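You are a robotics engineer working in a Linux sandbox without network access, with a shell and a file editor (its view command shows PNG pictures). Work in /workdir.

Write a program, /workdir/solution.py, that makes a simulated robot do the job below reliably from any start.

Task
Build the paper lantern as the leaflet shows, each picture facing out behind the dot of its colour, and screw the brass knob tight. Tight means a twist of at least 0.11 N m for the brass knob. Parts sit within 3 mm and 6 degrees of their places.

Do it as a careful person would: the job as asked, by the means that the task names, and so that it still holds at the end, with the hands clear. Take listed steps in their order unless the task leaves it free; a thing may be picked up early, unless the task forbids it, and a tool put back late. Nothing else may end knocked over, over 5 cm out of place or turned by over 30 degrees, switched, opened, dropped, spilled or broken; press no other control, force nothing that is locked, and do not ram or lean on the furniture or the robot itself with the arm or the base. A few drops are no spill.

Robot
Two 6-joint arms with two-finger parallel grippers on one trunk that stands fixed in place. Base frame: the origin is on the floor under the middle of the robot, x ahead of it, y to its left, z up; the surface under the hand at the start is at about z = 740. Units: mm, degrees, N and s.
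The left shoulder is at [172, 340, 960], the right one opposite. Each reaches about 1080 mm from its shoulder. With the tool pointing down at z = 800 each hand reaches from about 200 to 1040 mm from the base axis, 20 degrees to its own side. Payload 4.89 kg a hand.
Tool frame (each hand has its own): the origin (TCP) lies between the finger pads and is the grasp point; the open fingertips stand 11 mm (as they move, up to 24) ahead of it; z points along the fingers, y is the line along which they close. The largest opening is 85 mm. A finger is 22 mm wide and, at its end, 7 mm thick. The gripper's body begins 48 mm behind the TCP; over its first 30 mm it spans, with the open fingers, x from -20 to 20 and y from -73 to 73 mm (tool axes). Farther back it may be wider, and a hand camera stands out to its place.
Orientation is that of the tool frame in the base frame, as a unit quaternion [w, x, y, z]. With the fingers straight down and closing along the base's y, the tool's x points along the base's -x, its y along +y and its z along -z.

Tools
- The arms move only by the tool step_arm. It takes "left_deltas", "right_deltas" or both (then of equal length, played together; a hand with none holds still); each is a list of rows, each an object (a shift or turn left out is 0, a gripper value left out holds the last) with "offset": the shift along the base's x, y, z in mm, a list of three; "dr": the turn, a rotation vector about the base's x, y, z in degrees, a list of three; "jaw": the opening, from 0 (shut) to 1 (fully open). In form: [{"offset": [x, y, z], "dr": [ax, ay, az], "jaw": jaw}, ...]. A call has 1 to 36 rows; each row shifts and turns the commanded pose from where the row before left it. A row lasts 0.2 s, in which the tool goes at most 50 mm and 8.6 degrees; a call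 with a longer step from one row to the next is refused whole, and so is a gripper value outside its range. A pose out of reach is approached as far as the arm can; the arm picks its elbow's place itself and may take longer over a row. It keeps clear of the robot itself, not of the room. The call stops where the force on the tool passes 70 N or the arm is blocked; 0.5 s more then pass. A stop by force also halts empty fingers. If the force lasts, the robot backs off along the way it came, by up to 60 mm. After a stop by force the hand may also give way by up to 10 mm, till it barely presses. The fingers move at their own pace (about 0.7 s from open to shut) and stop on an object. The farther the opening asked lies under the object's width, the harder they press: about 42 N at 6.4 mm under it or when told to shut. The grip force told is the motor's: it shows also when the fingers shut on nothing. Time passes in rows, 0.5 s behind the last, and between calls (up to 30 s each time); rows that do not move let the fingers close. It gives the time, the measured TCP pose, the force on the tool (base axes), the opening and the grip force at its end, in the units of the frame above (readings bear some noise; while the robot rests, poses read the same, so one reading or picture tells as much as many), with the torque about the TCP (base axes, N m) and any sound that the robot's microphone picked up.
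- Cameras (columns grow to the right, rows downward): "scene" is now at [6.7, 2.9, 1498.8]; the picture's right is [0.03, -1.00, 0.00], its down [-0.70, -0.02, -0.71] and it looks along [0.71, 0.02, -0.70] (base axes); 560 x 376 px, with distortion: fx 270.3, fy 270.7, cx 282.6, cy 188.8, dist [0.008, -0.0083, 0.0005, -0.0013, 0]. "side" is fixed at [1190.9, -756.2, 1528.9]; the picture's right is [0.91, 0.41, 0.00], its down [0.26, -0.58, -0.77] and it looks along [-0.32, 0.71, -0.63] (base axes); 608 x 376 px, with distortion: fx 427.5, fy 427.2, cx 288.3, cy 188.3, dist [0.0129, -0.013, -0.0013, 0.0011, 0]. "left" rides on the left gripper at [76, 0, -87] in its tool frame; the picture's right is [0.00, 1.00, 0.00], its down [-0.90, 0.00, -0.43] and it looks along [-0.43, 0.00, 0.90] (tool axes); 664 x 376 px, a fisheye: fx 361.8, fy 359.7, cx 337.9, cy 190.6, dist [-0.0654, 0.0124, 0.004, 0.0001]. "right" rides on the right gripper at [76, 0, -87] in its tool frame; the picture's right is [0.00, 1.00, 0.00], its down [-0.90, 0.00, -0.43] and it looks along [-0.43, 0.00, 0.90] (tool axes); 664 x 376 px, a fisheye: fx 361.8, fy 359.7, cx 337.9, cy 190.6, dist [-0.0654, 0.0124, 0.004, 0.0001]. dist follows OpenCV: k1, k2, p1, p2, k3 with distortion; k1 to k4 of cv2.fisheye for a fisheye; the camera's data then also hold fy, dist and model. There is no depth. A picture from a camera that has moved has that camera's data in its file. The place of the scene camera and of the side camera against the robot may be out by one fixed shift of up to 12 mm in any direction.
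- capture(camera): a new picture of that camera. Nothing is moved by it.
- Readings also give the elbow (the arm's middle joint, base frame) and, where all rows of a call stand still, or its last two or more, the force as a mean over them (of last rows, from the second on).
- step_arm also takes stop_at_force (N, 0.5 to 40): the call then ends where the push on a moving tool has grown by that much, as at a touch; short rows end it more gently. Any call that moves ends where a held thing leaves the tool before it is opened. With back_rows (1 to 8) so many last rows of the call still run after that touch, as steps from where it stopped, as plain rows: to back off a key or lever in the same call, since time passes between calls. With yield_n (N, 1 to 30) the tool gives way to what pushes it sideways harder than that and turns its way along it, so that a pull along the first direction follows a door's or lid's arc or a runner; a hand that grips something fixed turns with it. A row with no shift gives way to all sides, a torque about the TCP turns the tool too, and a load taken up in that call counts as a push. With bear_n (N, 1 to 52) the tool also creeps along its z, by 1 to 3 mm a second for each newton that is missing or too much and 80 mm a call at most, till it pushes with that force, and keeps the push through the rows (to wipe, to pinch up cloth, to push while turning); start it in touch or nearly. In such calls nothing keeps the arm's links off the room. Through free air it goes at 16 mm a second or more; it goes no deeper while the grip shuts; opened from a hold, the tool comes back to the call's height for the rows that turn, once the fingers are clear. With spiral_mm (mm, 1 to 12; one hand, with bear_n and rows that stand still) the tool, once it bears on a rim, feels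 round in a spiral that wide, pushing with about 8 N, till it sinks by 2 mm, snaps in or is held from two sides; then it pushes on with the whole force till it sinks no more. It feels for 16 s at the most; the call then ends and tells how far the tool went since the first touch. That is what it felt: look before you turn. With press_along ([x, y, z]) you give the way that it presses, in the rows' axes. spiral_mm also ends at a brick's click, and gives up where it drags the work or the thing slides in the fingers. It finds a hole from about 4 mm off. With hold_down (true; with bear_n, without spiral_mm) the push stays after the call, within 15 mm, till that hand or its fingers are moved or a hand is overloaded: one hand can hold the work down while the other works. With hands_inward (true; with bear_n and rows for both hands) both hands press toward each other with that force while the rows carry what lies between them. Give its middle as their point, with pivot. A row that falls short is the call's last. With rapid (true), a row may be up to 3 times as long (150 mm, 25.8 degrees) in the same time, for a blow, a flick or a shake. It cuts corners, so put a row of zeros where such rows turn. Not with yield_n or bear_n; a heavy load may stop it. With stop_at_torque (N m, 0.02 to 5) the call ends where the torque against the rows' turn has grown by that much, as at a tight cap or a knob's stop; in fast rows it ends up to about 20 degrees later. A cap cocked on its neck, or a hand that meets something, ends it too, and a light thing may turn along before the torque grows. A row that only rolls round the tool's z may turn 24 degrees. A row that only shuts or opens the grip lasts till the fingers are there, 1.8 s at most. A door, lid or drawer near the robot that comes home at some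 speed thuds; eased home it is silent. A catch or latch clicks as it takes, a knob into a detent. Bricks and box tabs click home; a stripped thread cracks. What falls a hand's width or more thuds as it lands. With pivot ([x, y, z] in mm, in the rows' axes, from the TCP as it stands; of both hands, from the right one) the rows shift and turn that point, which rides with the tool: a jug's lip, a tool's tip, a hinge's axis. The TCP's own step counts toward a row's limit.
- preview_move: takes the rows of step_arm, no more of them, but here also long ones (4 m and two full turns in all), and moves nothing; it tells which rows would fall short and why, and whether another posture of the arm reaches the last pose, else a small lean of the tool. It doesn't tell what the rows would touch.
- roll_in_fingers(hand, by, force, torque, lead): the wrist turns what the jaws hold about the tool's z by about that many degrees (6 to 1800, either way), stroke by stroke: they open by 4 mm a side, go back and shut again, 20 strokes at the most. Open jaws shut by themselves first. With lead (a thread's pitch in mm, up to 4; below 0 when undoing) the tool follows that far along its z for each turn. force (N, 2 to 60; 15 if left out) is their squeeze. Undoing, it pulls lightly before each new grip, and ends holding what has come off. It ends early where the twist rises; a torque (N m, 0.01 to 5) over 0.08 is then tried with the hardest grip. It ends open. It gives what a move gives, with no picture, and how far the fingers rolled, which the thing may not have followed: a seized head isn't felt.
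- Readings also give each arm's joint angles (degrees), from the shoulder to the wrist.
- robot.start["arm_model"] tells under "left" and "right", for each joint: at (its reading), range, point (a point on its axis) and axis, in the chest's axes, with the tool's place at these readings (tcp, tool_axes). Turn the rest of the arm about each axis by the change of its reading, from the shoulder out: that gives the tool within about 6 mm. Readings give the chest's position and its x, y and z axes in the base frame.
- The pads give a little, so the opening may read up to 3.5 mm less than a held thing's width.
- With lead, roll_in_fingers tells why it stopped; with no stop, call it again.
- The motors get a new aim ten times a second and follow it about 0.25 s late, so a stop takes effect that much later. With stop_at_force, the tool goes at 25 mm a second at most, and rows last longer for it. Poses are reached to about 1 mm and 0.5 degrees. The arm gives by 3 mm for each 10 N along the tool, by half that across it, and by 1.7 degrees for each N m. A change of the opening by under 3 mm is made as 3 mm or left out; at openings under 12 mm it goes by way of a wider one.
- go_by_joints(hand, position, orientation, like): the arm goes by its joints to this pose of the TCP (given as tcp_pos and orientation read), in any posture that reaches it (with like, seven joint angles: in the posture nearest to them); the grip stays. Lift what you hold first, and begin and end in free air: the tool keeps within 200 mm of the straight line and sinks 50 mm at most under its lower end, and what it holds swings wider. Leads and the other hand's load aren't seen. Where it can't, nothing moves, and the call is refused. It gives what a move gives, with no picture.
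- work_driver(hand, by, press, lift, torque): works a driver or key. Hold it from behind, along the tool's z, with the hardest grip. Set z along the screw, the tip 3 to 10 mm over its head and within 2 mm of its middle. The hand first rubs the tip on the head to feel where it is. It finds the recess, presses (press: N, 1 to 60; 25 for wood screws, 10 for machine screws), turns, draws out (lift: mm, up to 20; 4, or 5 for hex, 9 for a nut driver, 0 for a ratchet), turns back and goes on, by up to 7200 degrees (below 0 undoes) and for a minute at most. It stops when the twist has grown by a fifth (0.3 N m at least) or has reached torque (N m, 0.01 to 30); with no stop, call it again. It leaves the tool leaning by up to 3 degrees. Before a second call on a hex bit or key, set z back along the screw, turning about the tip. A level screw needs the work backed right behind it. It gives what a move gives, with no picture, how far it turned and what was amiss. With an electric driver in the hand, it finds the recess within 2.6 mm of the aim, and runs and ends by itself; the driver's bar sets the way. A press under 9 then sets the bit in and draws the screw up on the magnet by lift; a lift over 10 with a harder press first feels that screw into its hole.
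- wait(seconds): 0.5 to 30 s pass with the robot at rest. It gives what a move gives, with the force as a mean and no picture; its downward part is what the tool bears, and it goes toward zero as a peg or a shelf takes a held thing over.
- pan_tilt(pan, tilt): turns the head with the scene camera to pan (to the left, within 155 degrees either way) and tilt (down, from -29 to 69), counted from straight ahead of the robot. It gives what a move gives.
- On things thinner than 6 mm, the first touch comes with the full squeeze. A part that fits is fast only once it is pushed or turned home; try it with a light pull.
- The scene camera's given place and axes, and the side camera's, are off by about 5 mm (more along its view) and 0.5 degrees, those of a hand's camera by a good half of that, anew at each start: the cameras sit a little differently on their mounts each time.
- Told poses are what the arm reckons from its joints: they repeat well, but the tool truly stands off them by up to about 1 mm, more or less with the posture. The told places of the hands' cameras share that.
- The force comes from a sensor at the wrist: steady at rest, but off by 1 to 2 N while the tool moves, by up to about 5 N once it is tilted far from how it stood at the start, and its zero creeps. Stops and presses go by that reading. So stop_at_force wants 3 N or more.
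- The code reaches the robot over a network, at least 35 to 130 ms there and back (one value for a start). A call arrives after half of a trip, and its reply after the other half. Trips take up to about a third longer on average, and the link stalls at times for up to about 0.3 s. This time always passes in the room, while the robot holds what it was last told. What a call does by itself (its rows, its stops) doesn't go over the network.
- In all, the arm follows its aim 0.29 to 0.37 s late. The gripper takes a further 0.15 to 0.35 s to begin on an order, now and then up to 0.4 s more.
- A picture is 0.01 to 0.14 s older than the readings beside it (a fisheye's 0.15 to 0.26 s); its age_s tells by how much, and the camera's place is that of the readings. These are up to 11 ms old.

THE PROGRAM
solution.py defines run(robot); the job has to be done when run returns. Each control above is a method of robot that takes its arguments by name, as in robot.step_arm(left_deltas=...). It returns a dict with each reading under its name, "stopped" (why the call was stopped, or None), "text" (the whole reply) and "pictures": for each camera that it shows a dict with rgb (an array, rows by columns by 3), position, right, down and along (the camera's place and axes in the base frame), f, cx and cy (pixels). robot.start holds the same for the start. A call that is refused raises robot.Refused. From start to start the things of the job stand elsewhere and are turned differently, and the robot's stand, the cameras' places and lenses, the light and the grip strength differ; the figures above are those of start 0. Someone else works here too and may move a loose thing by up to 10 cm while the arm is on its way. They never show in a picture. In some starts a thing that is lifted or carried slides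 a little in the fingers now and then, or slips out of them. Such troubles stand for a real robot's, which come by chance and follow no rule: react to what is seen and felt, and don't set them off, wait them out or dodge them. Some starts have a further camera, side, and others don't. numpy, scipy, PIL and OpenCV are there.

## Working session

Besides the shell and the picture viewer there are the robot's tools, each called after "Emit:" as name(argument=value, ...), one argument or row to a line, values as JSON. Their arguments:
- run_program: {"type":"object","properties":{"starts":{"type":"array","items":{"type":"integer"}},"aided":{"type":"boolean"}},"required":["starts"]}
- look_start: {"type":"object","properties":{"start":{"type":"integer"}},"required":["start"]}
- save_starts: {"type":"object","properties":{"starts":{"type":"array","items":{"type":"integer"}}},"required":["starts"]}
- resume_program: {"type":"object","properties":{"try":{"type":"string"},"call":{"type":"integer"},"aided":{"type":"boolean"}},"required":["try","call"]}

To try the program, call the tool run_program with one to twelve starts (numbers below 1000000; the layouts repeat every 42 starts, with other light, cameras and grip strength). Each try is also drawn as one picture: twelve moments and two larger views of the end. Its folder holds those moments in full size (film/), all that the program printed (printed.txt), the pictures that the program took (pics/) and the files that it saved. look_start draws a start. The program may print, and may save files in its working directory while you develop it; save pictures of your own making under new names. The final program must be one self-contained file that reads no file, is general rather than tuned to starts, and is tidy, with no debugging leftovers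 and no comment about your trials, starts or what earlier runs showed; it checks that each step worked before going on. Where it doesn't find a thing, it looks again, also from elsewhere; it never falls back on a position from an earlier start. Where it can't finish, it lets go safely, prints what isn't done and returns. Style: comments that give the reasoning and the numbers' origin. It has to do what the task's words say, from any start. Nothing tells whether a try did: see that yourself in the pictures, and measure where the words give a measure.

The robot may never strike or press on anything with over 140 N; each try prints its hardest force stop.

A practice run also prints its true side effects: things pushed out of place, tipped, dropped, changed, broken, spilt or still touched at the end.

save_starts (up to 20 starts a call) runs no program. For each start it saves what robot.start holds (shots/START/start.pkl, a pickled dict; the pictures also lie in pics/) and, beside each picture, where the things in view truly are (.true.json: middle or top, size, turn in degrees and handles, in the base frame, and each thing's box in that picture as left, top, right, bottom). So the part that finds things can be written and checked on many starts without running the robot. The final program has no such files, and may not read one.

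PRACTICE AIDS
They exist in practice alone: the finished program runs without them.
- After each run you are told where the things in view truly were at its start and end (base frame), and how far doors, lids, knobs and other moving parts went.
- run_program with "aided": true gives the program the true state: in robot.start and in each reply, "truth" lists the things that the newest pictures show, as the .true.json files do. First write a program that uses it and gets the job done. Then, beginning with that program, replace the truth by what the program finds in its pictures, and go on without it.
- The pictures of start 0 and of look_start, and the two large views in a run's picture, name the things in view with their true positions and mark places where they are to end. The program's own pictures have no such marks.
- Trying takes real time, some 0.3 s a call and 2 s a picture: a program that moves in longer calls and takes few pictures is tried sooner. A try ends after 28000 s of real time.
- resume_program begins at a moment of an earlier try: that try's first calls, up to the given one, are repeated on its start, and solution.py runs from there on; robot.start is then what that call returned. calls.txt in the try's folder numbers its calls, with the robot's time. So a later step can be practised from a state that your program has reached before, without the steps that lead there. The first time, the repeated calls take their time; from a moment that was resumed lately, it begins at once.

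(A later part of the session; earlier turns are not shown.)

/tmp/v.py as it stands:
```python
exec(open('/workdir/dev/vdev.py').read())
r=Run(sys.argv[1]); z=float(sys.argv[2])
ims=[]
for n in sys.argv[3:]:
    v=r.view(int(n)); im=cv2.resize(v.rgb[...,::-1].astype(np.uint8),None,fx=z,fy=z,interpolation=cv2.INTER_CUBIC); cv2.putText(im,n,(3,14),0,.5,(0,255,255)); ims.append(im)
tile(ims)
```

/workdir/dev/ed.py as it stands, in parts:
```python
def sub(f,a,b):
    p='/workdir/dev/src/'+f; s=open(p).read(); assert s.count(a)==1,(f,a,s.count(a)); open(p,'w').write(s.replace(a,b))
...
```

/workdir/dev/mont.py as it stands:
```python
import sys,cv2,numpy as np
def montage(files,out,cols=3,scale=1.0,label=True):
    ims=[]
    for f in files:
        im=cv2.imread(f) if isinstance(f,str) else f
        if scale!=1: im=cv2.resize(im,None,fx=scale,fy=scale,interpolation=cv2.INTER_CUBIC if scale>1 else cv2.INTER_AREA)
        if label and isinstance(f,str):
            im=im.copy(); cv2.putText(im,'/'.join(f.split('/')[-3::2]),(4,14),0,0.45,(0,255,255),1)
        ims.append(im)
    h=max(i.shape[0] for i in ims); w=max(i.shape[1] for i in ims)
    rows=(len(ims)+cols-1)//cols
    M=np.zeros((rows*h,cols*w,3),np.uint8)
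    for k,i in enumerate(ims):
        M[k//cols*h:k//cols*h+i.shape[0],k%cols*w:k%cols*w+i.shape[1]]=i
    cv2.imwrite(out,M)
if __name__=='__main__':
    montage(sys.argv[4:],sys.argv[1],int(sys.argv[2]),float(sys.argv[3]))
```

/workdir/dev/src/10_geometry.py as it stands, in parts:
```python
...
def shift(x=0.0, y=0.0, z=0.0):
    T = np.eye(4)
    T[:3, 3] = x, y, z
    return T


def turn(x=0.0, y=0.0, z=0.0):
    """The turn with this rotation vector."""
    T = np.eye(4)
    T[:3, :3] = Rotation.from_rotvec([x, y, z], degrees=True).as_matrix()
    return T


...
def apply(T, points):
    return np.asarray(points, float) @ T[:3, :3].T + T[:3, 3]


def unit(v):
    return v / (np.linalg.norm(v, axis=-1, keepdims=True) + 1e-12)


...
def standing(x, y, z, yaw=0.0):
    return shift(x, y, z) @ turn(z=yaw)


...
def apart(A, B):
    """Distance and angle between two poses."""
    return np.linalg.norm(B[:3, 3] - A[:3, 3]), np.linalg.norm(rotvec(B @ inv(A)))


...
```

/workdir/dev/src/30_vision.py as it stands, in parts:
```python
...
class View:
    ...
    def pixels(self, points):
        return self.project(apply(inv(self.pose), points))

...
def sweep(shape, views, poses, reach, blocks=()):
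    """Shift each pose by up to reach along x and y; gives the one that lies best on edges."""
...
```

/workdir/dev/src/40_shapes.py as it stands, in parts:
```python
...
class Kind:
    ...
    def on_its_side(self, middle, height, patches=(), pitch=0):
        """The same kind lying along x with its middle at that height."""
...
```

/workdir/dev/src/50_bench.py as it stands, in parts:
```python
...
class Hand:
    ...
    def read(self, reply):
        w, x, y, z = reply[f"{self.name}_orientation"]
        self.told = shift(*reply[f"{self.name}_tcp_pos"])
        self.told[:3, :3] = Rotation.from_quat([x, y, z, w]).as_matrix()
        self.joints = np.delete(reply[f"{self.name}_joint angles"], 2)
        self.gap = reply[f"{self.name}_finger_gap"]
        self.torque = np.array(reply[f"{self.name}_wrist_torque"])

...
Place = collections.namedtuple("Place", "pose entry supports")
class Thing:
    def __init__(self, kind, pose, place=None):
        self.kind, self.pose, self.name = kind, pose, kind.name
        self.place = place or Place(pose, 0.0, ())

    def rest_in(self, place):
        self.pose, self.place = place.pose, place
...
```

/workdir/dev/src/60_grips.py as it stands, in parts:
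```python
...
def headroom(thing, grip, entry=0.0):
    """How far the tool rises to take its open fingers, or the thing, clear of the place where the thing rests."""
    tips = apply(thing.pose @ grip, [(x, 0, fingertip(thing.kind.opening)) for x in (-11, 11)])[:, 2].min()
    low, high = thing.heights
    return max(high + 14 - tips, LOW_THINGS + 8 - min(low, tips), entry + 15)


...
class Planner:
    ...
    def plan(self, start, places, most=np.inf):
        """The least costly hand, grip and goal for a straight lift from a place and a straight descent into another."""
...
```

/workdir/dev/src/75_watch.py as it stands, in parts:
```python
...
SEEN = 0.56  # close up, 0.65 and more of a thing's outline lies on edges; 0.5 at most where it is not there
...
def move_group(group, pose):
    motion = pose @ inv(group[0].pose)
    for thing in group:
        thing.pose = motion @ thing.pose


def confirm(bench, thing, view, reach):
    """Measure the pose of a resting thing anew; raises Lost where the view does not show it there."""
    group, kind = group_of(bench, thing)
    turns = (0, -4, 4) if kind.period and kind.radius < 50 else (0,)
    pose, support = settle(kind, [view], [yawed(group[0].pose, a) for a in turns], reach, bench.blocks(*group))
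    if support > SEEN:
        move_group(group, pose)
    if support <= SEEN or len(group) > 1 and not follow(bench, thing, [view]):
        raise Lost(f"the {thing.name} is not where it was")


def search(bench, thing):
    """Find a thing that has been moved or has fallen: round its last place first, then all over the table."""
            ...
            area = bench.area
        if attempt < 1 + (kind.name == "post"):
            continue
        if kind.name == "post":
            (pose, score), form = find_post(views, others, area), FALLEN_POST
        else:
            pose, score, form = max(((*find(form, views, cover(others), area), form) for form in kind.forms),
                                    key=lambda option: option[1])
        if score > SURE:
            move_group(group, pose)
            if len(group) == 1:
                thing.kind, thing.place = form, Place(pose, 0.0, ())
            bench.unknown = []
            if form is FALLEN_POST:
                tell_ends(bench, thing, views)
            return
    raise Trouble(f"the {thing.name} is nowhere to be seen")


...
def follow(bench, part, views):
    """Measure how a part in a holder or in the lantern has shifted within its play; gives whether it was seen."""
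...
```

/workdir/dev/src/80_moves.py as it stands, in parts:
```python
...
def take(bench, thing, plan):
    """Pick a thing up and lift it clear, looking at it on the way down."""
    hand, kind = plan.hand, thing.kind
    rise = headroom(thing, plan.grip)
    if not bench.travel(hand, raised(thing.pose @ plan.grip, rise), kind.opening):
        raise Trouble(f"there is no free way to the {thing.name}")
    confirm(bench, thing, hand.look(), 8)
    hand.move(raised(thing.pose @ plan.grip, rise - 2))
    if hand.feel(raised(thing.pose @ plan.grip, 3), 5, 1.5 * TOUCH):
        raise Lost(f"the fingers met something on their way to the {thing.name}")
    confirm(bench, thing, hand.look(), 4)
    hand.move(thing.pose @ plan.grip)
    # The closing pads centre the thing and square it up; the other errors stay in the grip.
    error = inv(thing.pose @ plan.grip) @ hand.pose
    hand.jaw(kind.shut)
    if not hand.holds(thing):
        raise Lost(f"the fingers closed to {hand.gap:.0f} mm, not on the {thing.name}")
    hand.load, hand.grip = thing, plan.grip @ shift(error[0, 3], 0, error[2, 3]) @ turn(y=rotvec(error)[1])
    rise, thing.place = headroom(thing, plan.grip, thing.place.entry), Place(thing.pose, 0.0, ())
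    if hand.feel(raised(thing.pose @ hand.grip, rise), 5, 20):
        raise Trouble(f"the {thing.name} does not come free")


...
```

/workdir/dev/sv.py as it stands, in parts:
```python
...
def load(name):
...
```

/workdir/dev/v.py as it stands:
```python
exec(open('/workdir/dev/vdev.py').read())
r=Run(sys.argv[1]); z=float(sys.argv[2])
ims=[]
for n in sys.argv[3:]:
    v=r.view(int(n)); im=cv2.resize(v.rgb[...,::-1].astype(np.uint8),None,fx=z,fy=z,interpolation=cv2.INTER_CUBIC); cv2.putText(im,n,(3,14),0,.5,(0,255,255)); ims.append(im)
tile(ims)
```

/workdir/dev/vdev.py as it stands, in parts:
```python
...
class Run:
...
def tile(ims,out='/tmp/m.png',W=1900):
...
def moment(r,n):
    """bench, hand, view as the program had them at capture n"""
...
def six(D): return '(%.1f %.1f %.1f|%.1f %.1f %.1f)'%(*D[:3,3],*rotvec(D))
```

View /tmp/m.png

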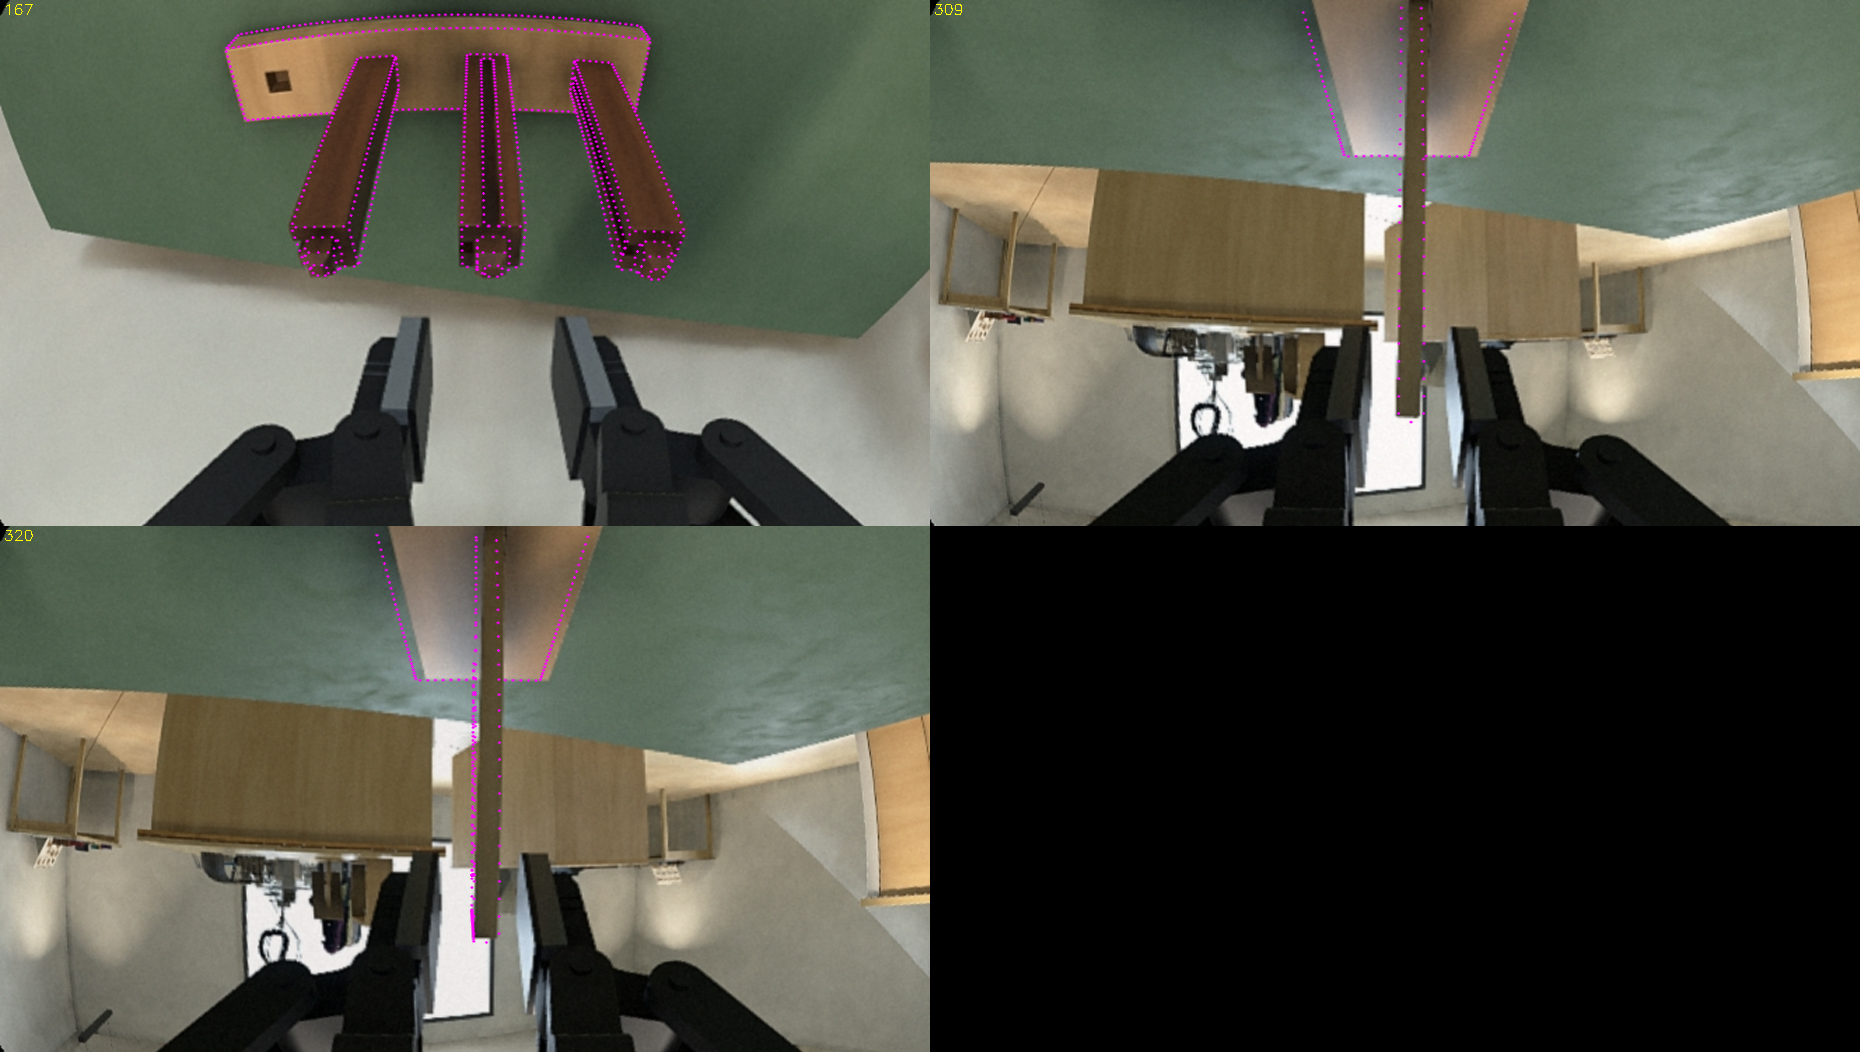

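```bash
cd /workdir/runs; cat > /tmp/c.py <<'E'
import glob,re
for f in sorted(glob.glob('02[4-9]*/log.txt')+glob.glob('03*/log.txt')):
    L=open(f,errors='ignore').read().splitlines()
    for i,l in enumerate(L):
        if '!! confirm' in l:
            prev=[x for x in L[max(0,i-6):i] if x.startswith('#') and 'deltas' in x][-1]
            se=next((x for x in L[i:i+12] if x.startswith('== SEARCH')),None)
            if not se: print(f[:13],l[18:50],'(no search)'); continue
            fo=next((x for x in L[i:] if 'found' in x),'')
            n=lambda s:[float(a) for a in re.search(r'\[(.*?)\]',s).group(1).split()] if '[' in s else [0,0]
            a,b=n(se),n(fo); print(f[:13],l[18:50],'second' if 'stop_at_force=6' in prev else 'first','moved %.0f'%((a[0]-b[0])**2+(a[1]-b[1])**2)**.5)
E
python /tmp/c.py
```

```text
024_start446/  the knob is not where it was (no search)
024_start446/  the knob is not where it was (no search)
024_start446/  the knob is not where it was (no search)
024_start446/  the knob is not where it was (no search)
024_start446/  the knob is not where it was (no search)
024_start446/  the knob is not where it was (no search)
024_start446/  the knob is not where it was (no search)
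025_start1008  the lid is not where it was (no search)
026_start1048  the purple panel is not where i first moved 5
026_start1048  the purple panel is not where i first moved 4
026_start1048  the purple panel is not where i first moved 1
026_start1048  the purple panel is not where i first moved 0
026_start1048  the purple panel is not where i first moved 0
026_start1048  the purple panel is not where i first moved 2
026_start1048  the purple panel is not where i first moved 0
026_start1048  the purple panel is not where i first moved 0
026_start1057  the lid is not where it was second moved 62
027_start1023  the chimney is not where it was first moved 17
028_start1065  the chimney is not where it was first moved 63
028_start1069  the lid is not where it was first moved 73
028_start1071  the candle is not where it was first moved 88
029_start1072  the post holder is not where it (no search)
029_start1072  the post holder is not where it (no search)
029_start1072  the post holder is not where it (no search)
029_start1072  the post holder is not where it (no search)
029_start1072  the post holder is not where it (no search)
029_start1072  the post holder is not where it (no search)
029_start1072  the post holder is not where it (no search)
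029_start1072  the post holder is not where it (no search)
029_start1073  the post is not where it was first moved 25
029_start1073  the post is not where it was first moved 118
029_start1073  the post is not where it was first moved 63
029_start1074  the post holder is not where it (no search)
029_start1074  the post holder is not where it (no search)
029_start1074  the post holder is not where it (no search)
029_start1074  the post holder is not where it (no search)
029_start1074  the post holder is not where it (no search)
029_start1074  the post holder is not where it (no search)
029_start1074  the post holder is not where it (no search)
029_start1074  the post holder is not where it (no search)
029_start1074  the post holder is not where it (no search)
029_start1078  the post holder is not where it (no search)
029_start1078  the post holder is not where it (no search)
029_start1078  the post holder is not where it (no search)
030_start1126  the chimney is not where it was first moved 99
030_start1132  the candle is not where it was first moved 56
030_start1132  the yellow panel is not where i second moved 2
032_start1161  the chimney is not where it was first moved 88
032_start1169  the post is not where it was first moved 1
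032_start1169  the yellow panel is not where i second moved 3
032_start1169  the yellow panel is not where i second moved 3
032_start1174  the candle is not where it was first moved 60
032_start1175  the chimney is not where it was first moved 97
```

```bash
cd /workdir/dev; ./py - <<'E'
from ed import *
sub('75_watch.py','''    if support > SEEN:
        move_group(group, pose)
    if support <= SEEN or len(group) > 1 and not follow(bench, thing, [view]):
        raise Lost''','''    if support > SEEN - thing.faint:
        move_group(group, pose)
    if not (follow(bench, thing, [view]) if len(group) > 1 else support > SEEN - thing.faint):
        raise Lost''')
sub('75_watch.py','''    if support > SEEN:
        part.pose = pose
    return support > SEEN
''','''    seen = support > SEEN - part.faint
    if seen:
        part.pose = pose
    return seen
''')
sub('75_watch.py','''        if score > SURE:
            move_group(group, pose)
''','''        if score > SURE:
            if apart(group[0].pose, pose)[0] < 6:
                thing.faint += 0.07  # it has not moved at all
            move_group(group, pose)
''')
sub('50_bench.py','''        self.place = place or Place(pose, 0.0, ())
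''','''        self.place = place or Place(pose, 0.0, ())
        self.faint = 0.0  # so much less is asked of its edges where they have proved hard to see
''')
sub('80_moves.py','''    rise, thing.place = headroom(thing, plan.grip, thing.place.entry), Place(thing.pose, 0.0, ())
''','''    rise = headroom(thing, plan.grip, thing.place.entry)
    thing.place, thing.faint = Place(thing.pose, 0.0, ()), 0.0
''')
E
cat > /tmp/a.py <<'E'
exec(open('/workdir/dev/vdev.py').read())
_r=refine
def refine(*a,**k):
    r=_r(*a,**k); print('  sup %.2f'%r[1],end=''); return r
for run,n,nm in (('032_start1169',167,'post'),('032_start1169',309,'yellow panel'),('032_start1169',320,'yellow panel')):
    r=Run(run); b,h,v=moment(r,n); ts=[t for t in b.things if t.name==nm]; t=min(ts,key=lambda t:apart(t.pose,h.pose)[0]); p=t.pose
    try: confirm(b,t,v,4); print(' ok',six(inv(p)@t.pose))
    except Lost as e: print(e)
E
./py /tmp/a.py
```

```text
  sup 0.55  sup 0.86  sup 0.86 ok (-0.0 0.6 0.0|-0.1 0.0 0.4)
  sup 0.43  sup 0.71  sup 0.95 ok (1.9 2.0 -0.0|1.5 -0.0 -0.4)
  sup 0.51  sup 0.95  sup 0.95 ok (0.0 2.1 0.0|0.9 0.1 0.6)
```

```bash
cd /workdir/dev; ls ../runs/032_start1170/cap | tail -5; ./py v.py 032_start1170 1.4 256 258 260 263 2>&1 | tail -3; grep -a -E "capture" ../runs/032_start1170/log.txt | tail -24 | tr '\n' ' '; grep -a -h -o "gap 8[45]\.[0-9]" ../runs/03[02]*/log.txt | sort | uniq -c
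```

```text
0293.state
0295.pkl
0295.state
0297.pkl
0297.state
    v=r.view(int(n)); im=cv2.resize(v.rgb[...,::-1].astype(np.uint8),None,fx=z,fy=z,interpolation=cv2.INTER_CUBIC); cv2.putText(im,n,(3,14),0,.5,(0,255,255)); ims.append(im)
  File "<string>", line 20, in view
FileNotFoundError: [Errno 2] No such file or directory: '/workdir/runs/032_start1170/cap/0263.pkl'
#233 capture right #241 capture right #245 capture left #248 capture left #256 capture left #258 capture left #260 capture left #262 capture left #264 capture left #266 capture left #268 capture left #270 capture left #273 capture right #275 capture right #277 capture right #279 capture right #282 capture left #284 capture left #286 capture left #288 capture left #291 capture right #293 capture right #295 capture right #297 capture right       5 gap 84.6
     20 gap 84.8
     34 gap 85.0
    211 gap 85.1
    215 gap 85.2
    250 gap 85.3
```

View /tmp/m.png

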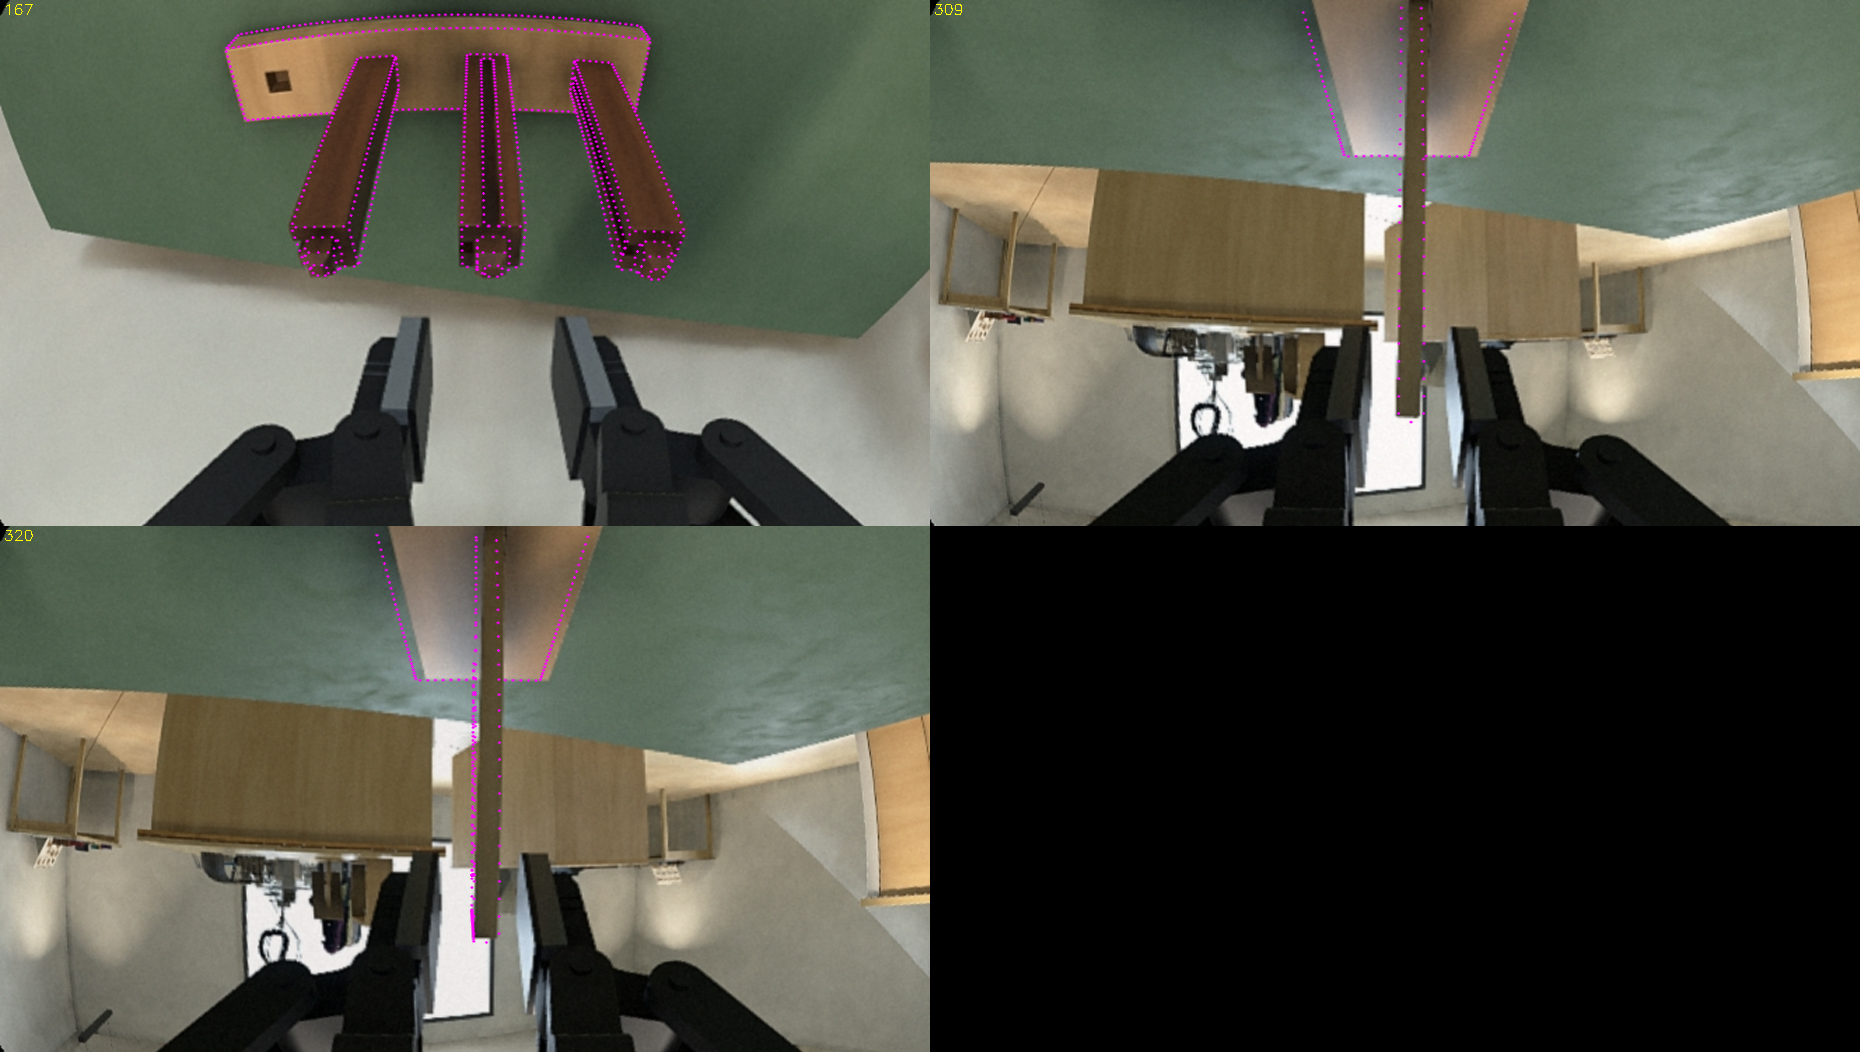

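```bash
cd /workdir/dev; ./py v.py 032_start1170 1.3 256 258 260 262
```

```text
(no output)
```

View /tmp/m.png

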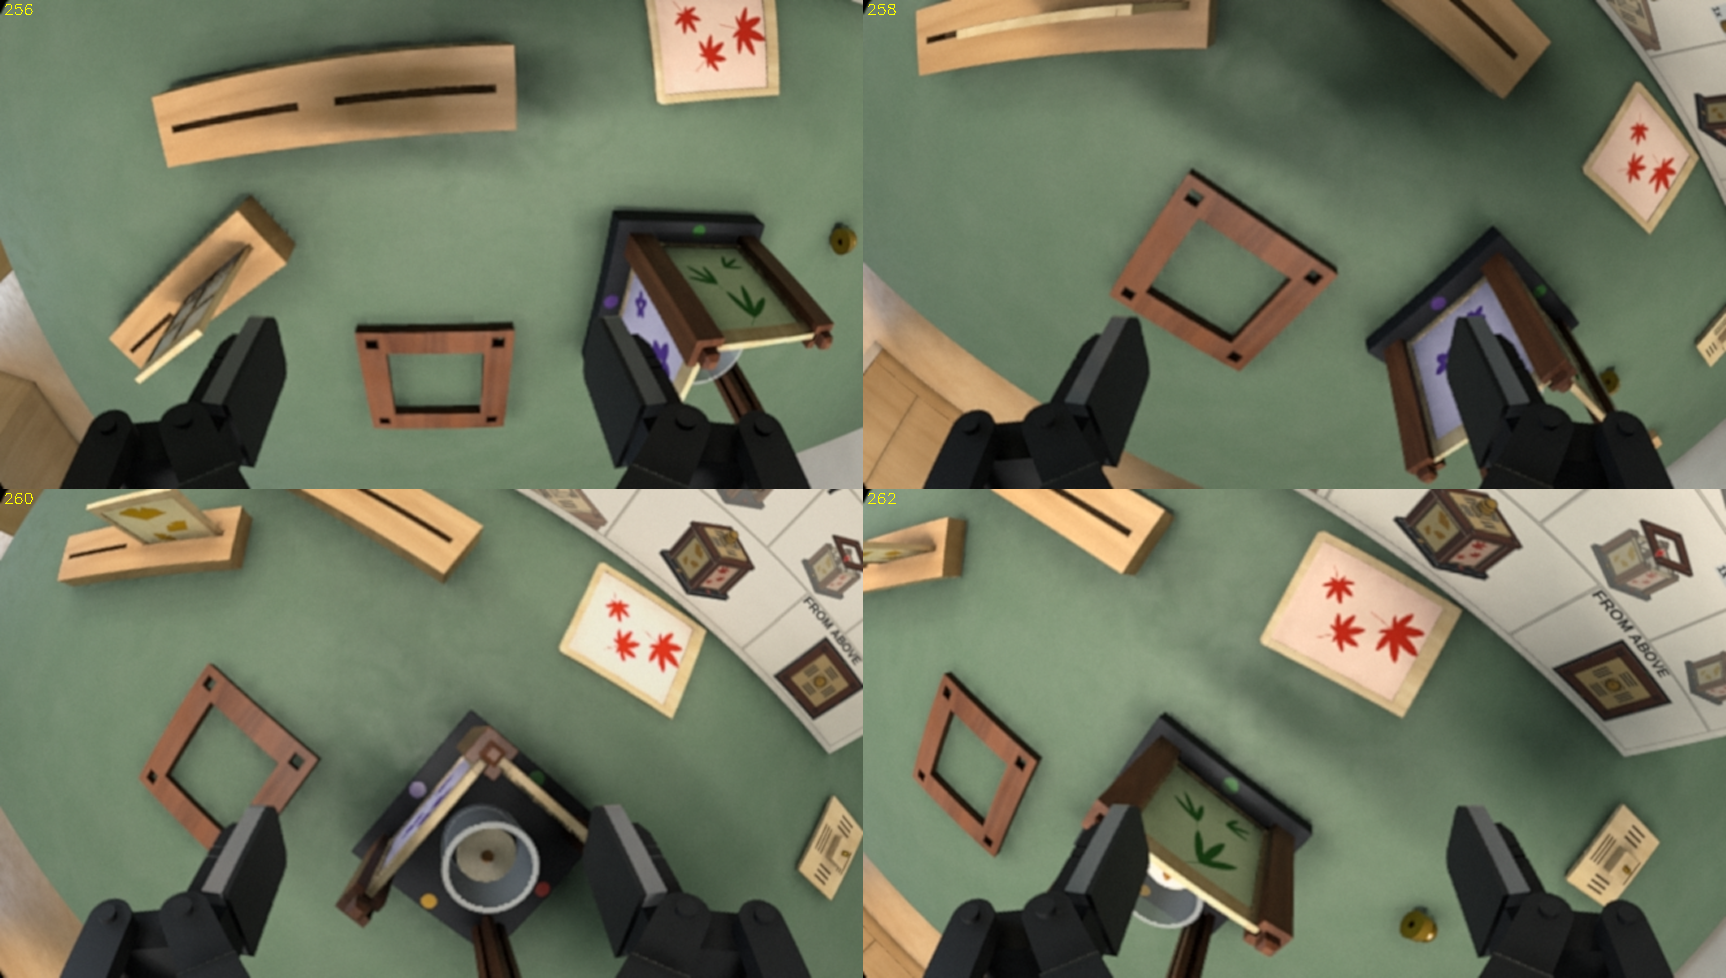

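```bash
cd /workdir/dev; cat > /tmp/a.py <<'E'
exec(open('/workdir/dev/vdev.py').read())
def rect(v,T,s):
    X,Z=np.meshgrid(np.linspace(-50,50,300)*-s,np.linspace(115,-7,366)); px=v.pixels(apply(T,np.stack([X,0*X+2.1*s,Z],-1))).astype(np.float32)
    return cv2.remap(v.rgb[...,::-1].astype(np.uint8).copy(),px[...,0],px[...,1],cv2.INTER_CUBIC)
ims=[]
r=Run('032_start1170'); b,h,v=moment(r,262)
F=PANEL.on_its_side(54,2.1); 
best=max((refine(PANEL.shape,[v],sweep(PANEL.shape,[v],[standing(504,49,742.1,a)@turn(y=90)@turn(z=-90)@shift(z=-54)],6),[3,3,0,0,0,3],(),shift(504,49,742)) for a in (100,102,104)),key=lambda o:o[1]); print(best)
ims.append(rect(v,best[0],-1))
# best back views of standing panels
cands=[]
for d in sorted(glob.glob('/workdir/runs/032_*')):
    r=Run(os.path.basename(d))
    for f in sorted(glob.glob(d+'/cap/*.state'))[:60]:
        n=int(os.path.basename(f)[:4])
        if not os.path.exists(d+'/cap/%04d.pkl'%n): continue
        s=pickle.load(open(f,'rb')); pic=pickle.load(open(d+'/cap/%04d.pkl'%n,'rb'))['pic']; e=np.array(pic['position']); al=np.array(pic['along'])
        for i,(k,p,*_) in enumerate(s['things']):
            if k=='PANEL':
                c=apply(p,(0,0,54)); u=unit(e-c)
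                if -u@al>0.9: cands.append(((u@p[:3,1])/np.linalg.norm(e-c),d,n,i))
cands.sort()
for sc,d,n,i in cands[::-1][:8]+cands[:3]:
    b,h,v=moment(Run(os.path.basename(d)),n); ims.append(rect(v,b.things[i].pose,np.sign(sc)))
tile(ims)
E
./py /tmp/a.py
```

```text
(array([[  0.98,  -0.  ,  -0.21, 515.62],
       [  0.21,   0.  ,   0.98,  -3.87],
       [ -0.  ,  -1.  ,   0.  , 742.1 ],
       [  0.  ,   0.  ,   0.  ,   1.  ]]), np.float64(0.770300261750942))
```

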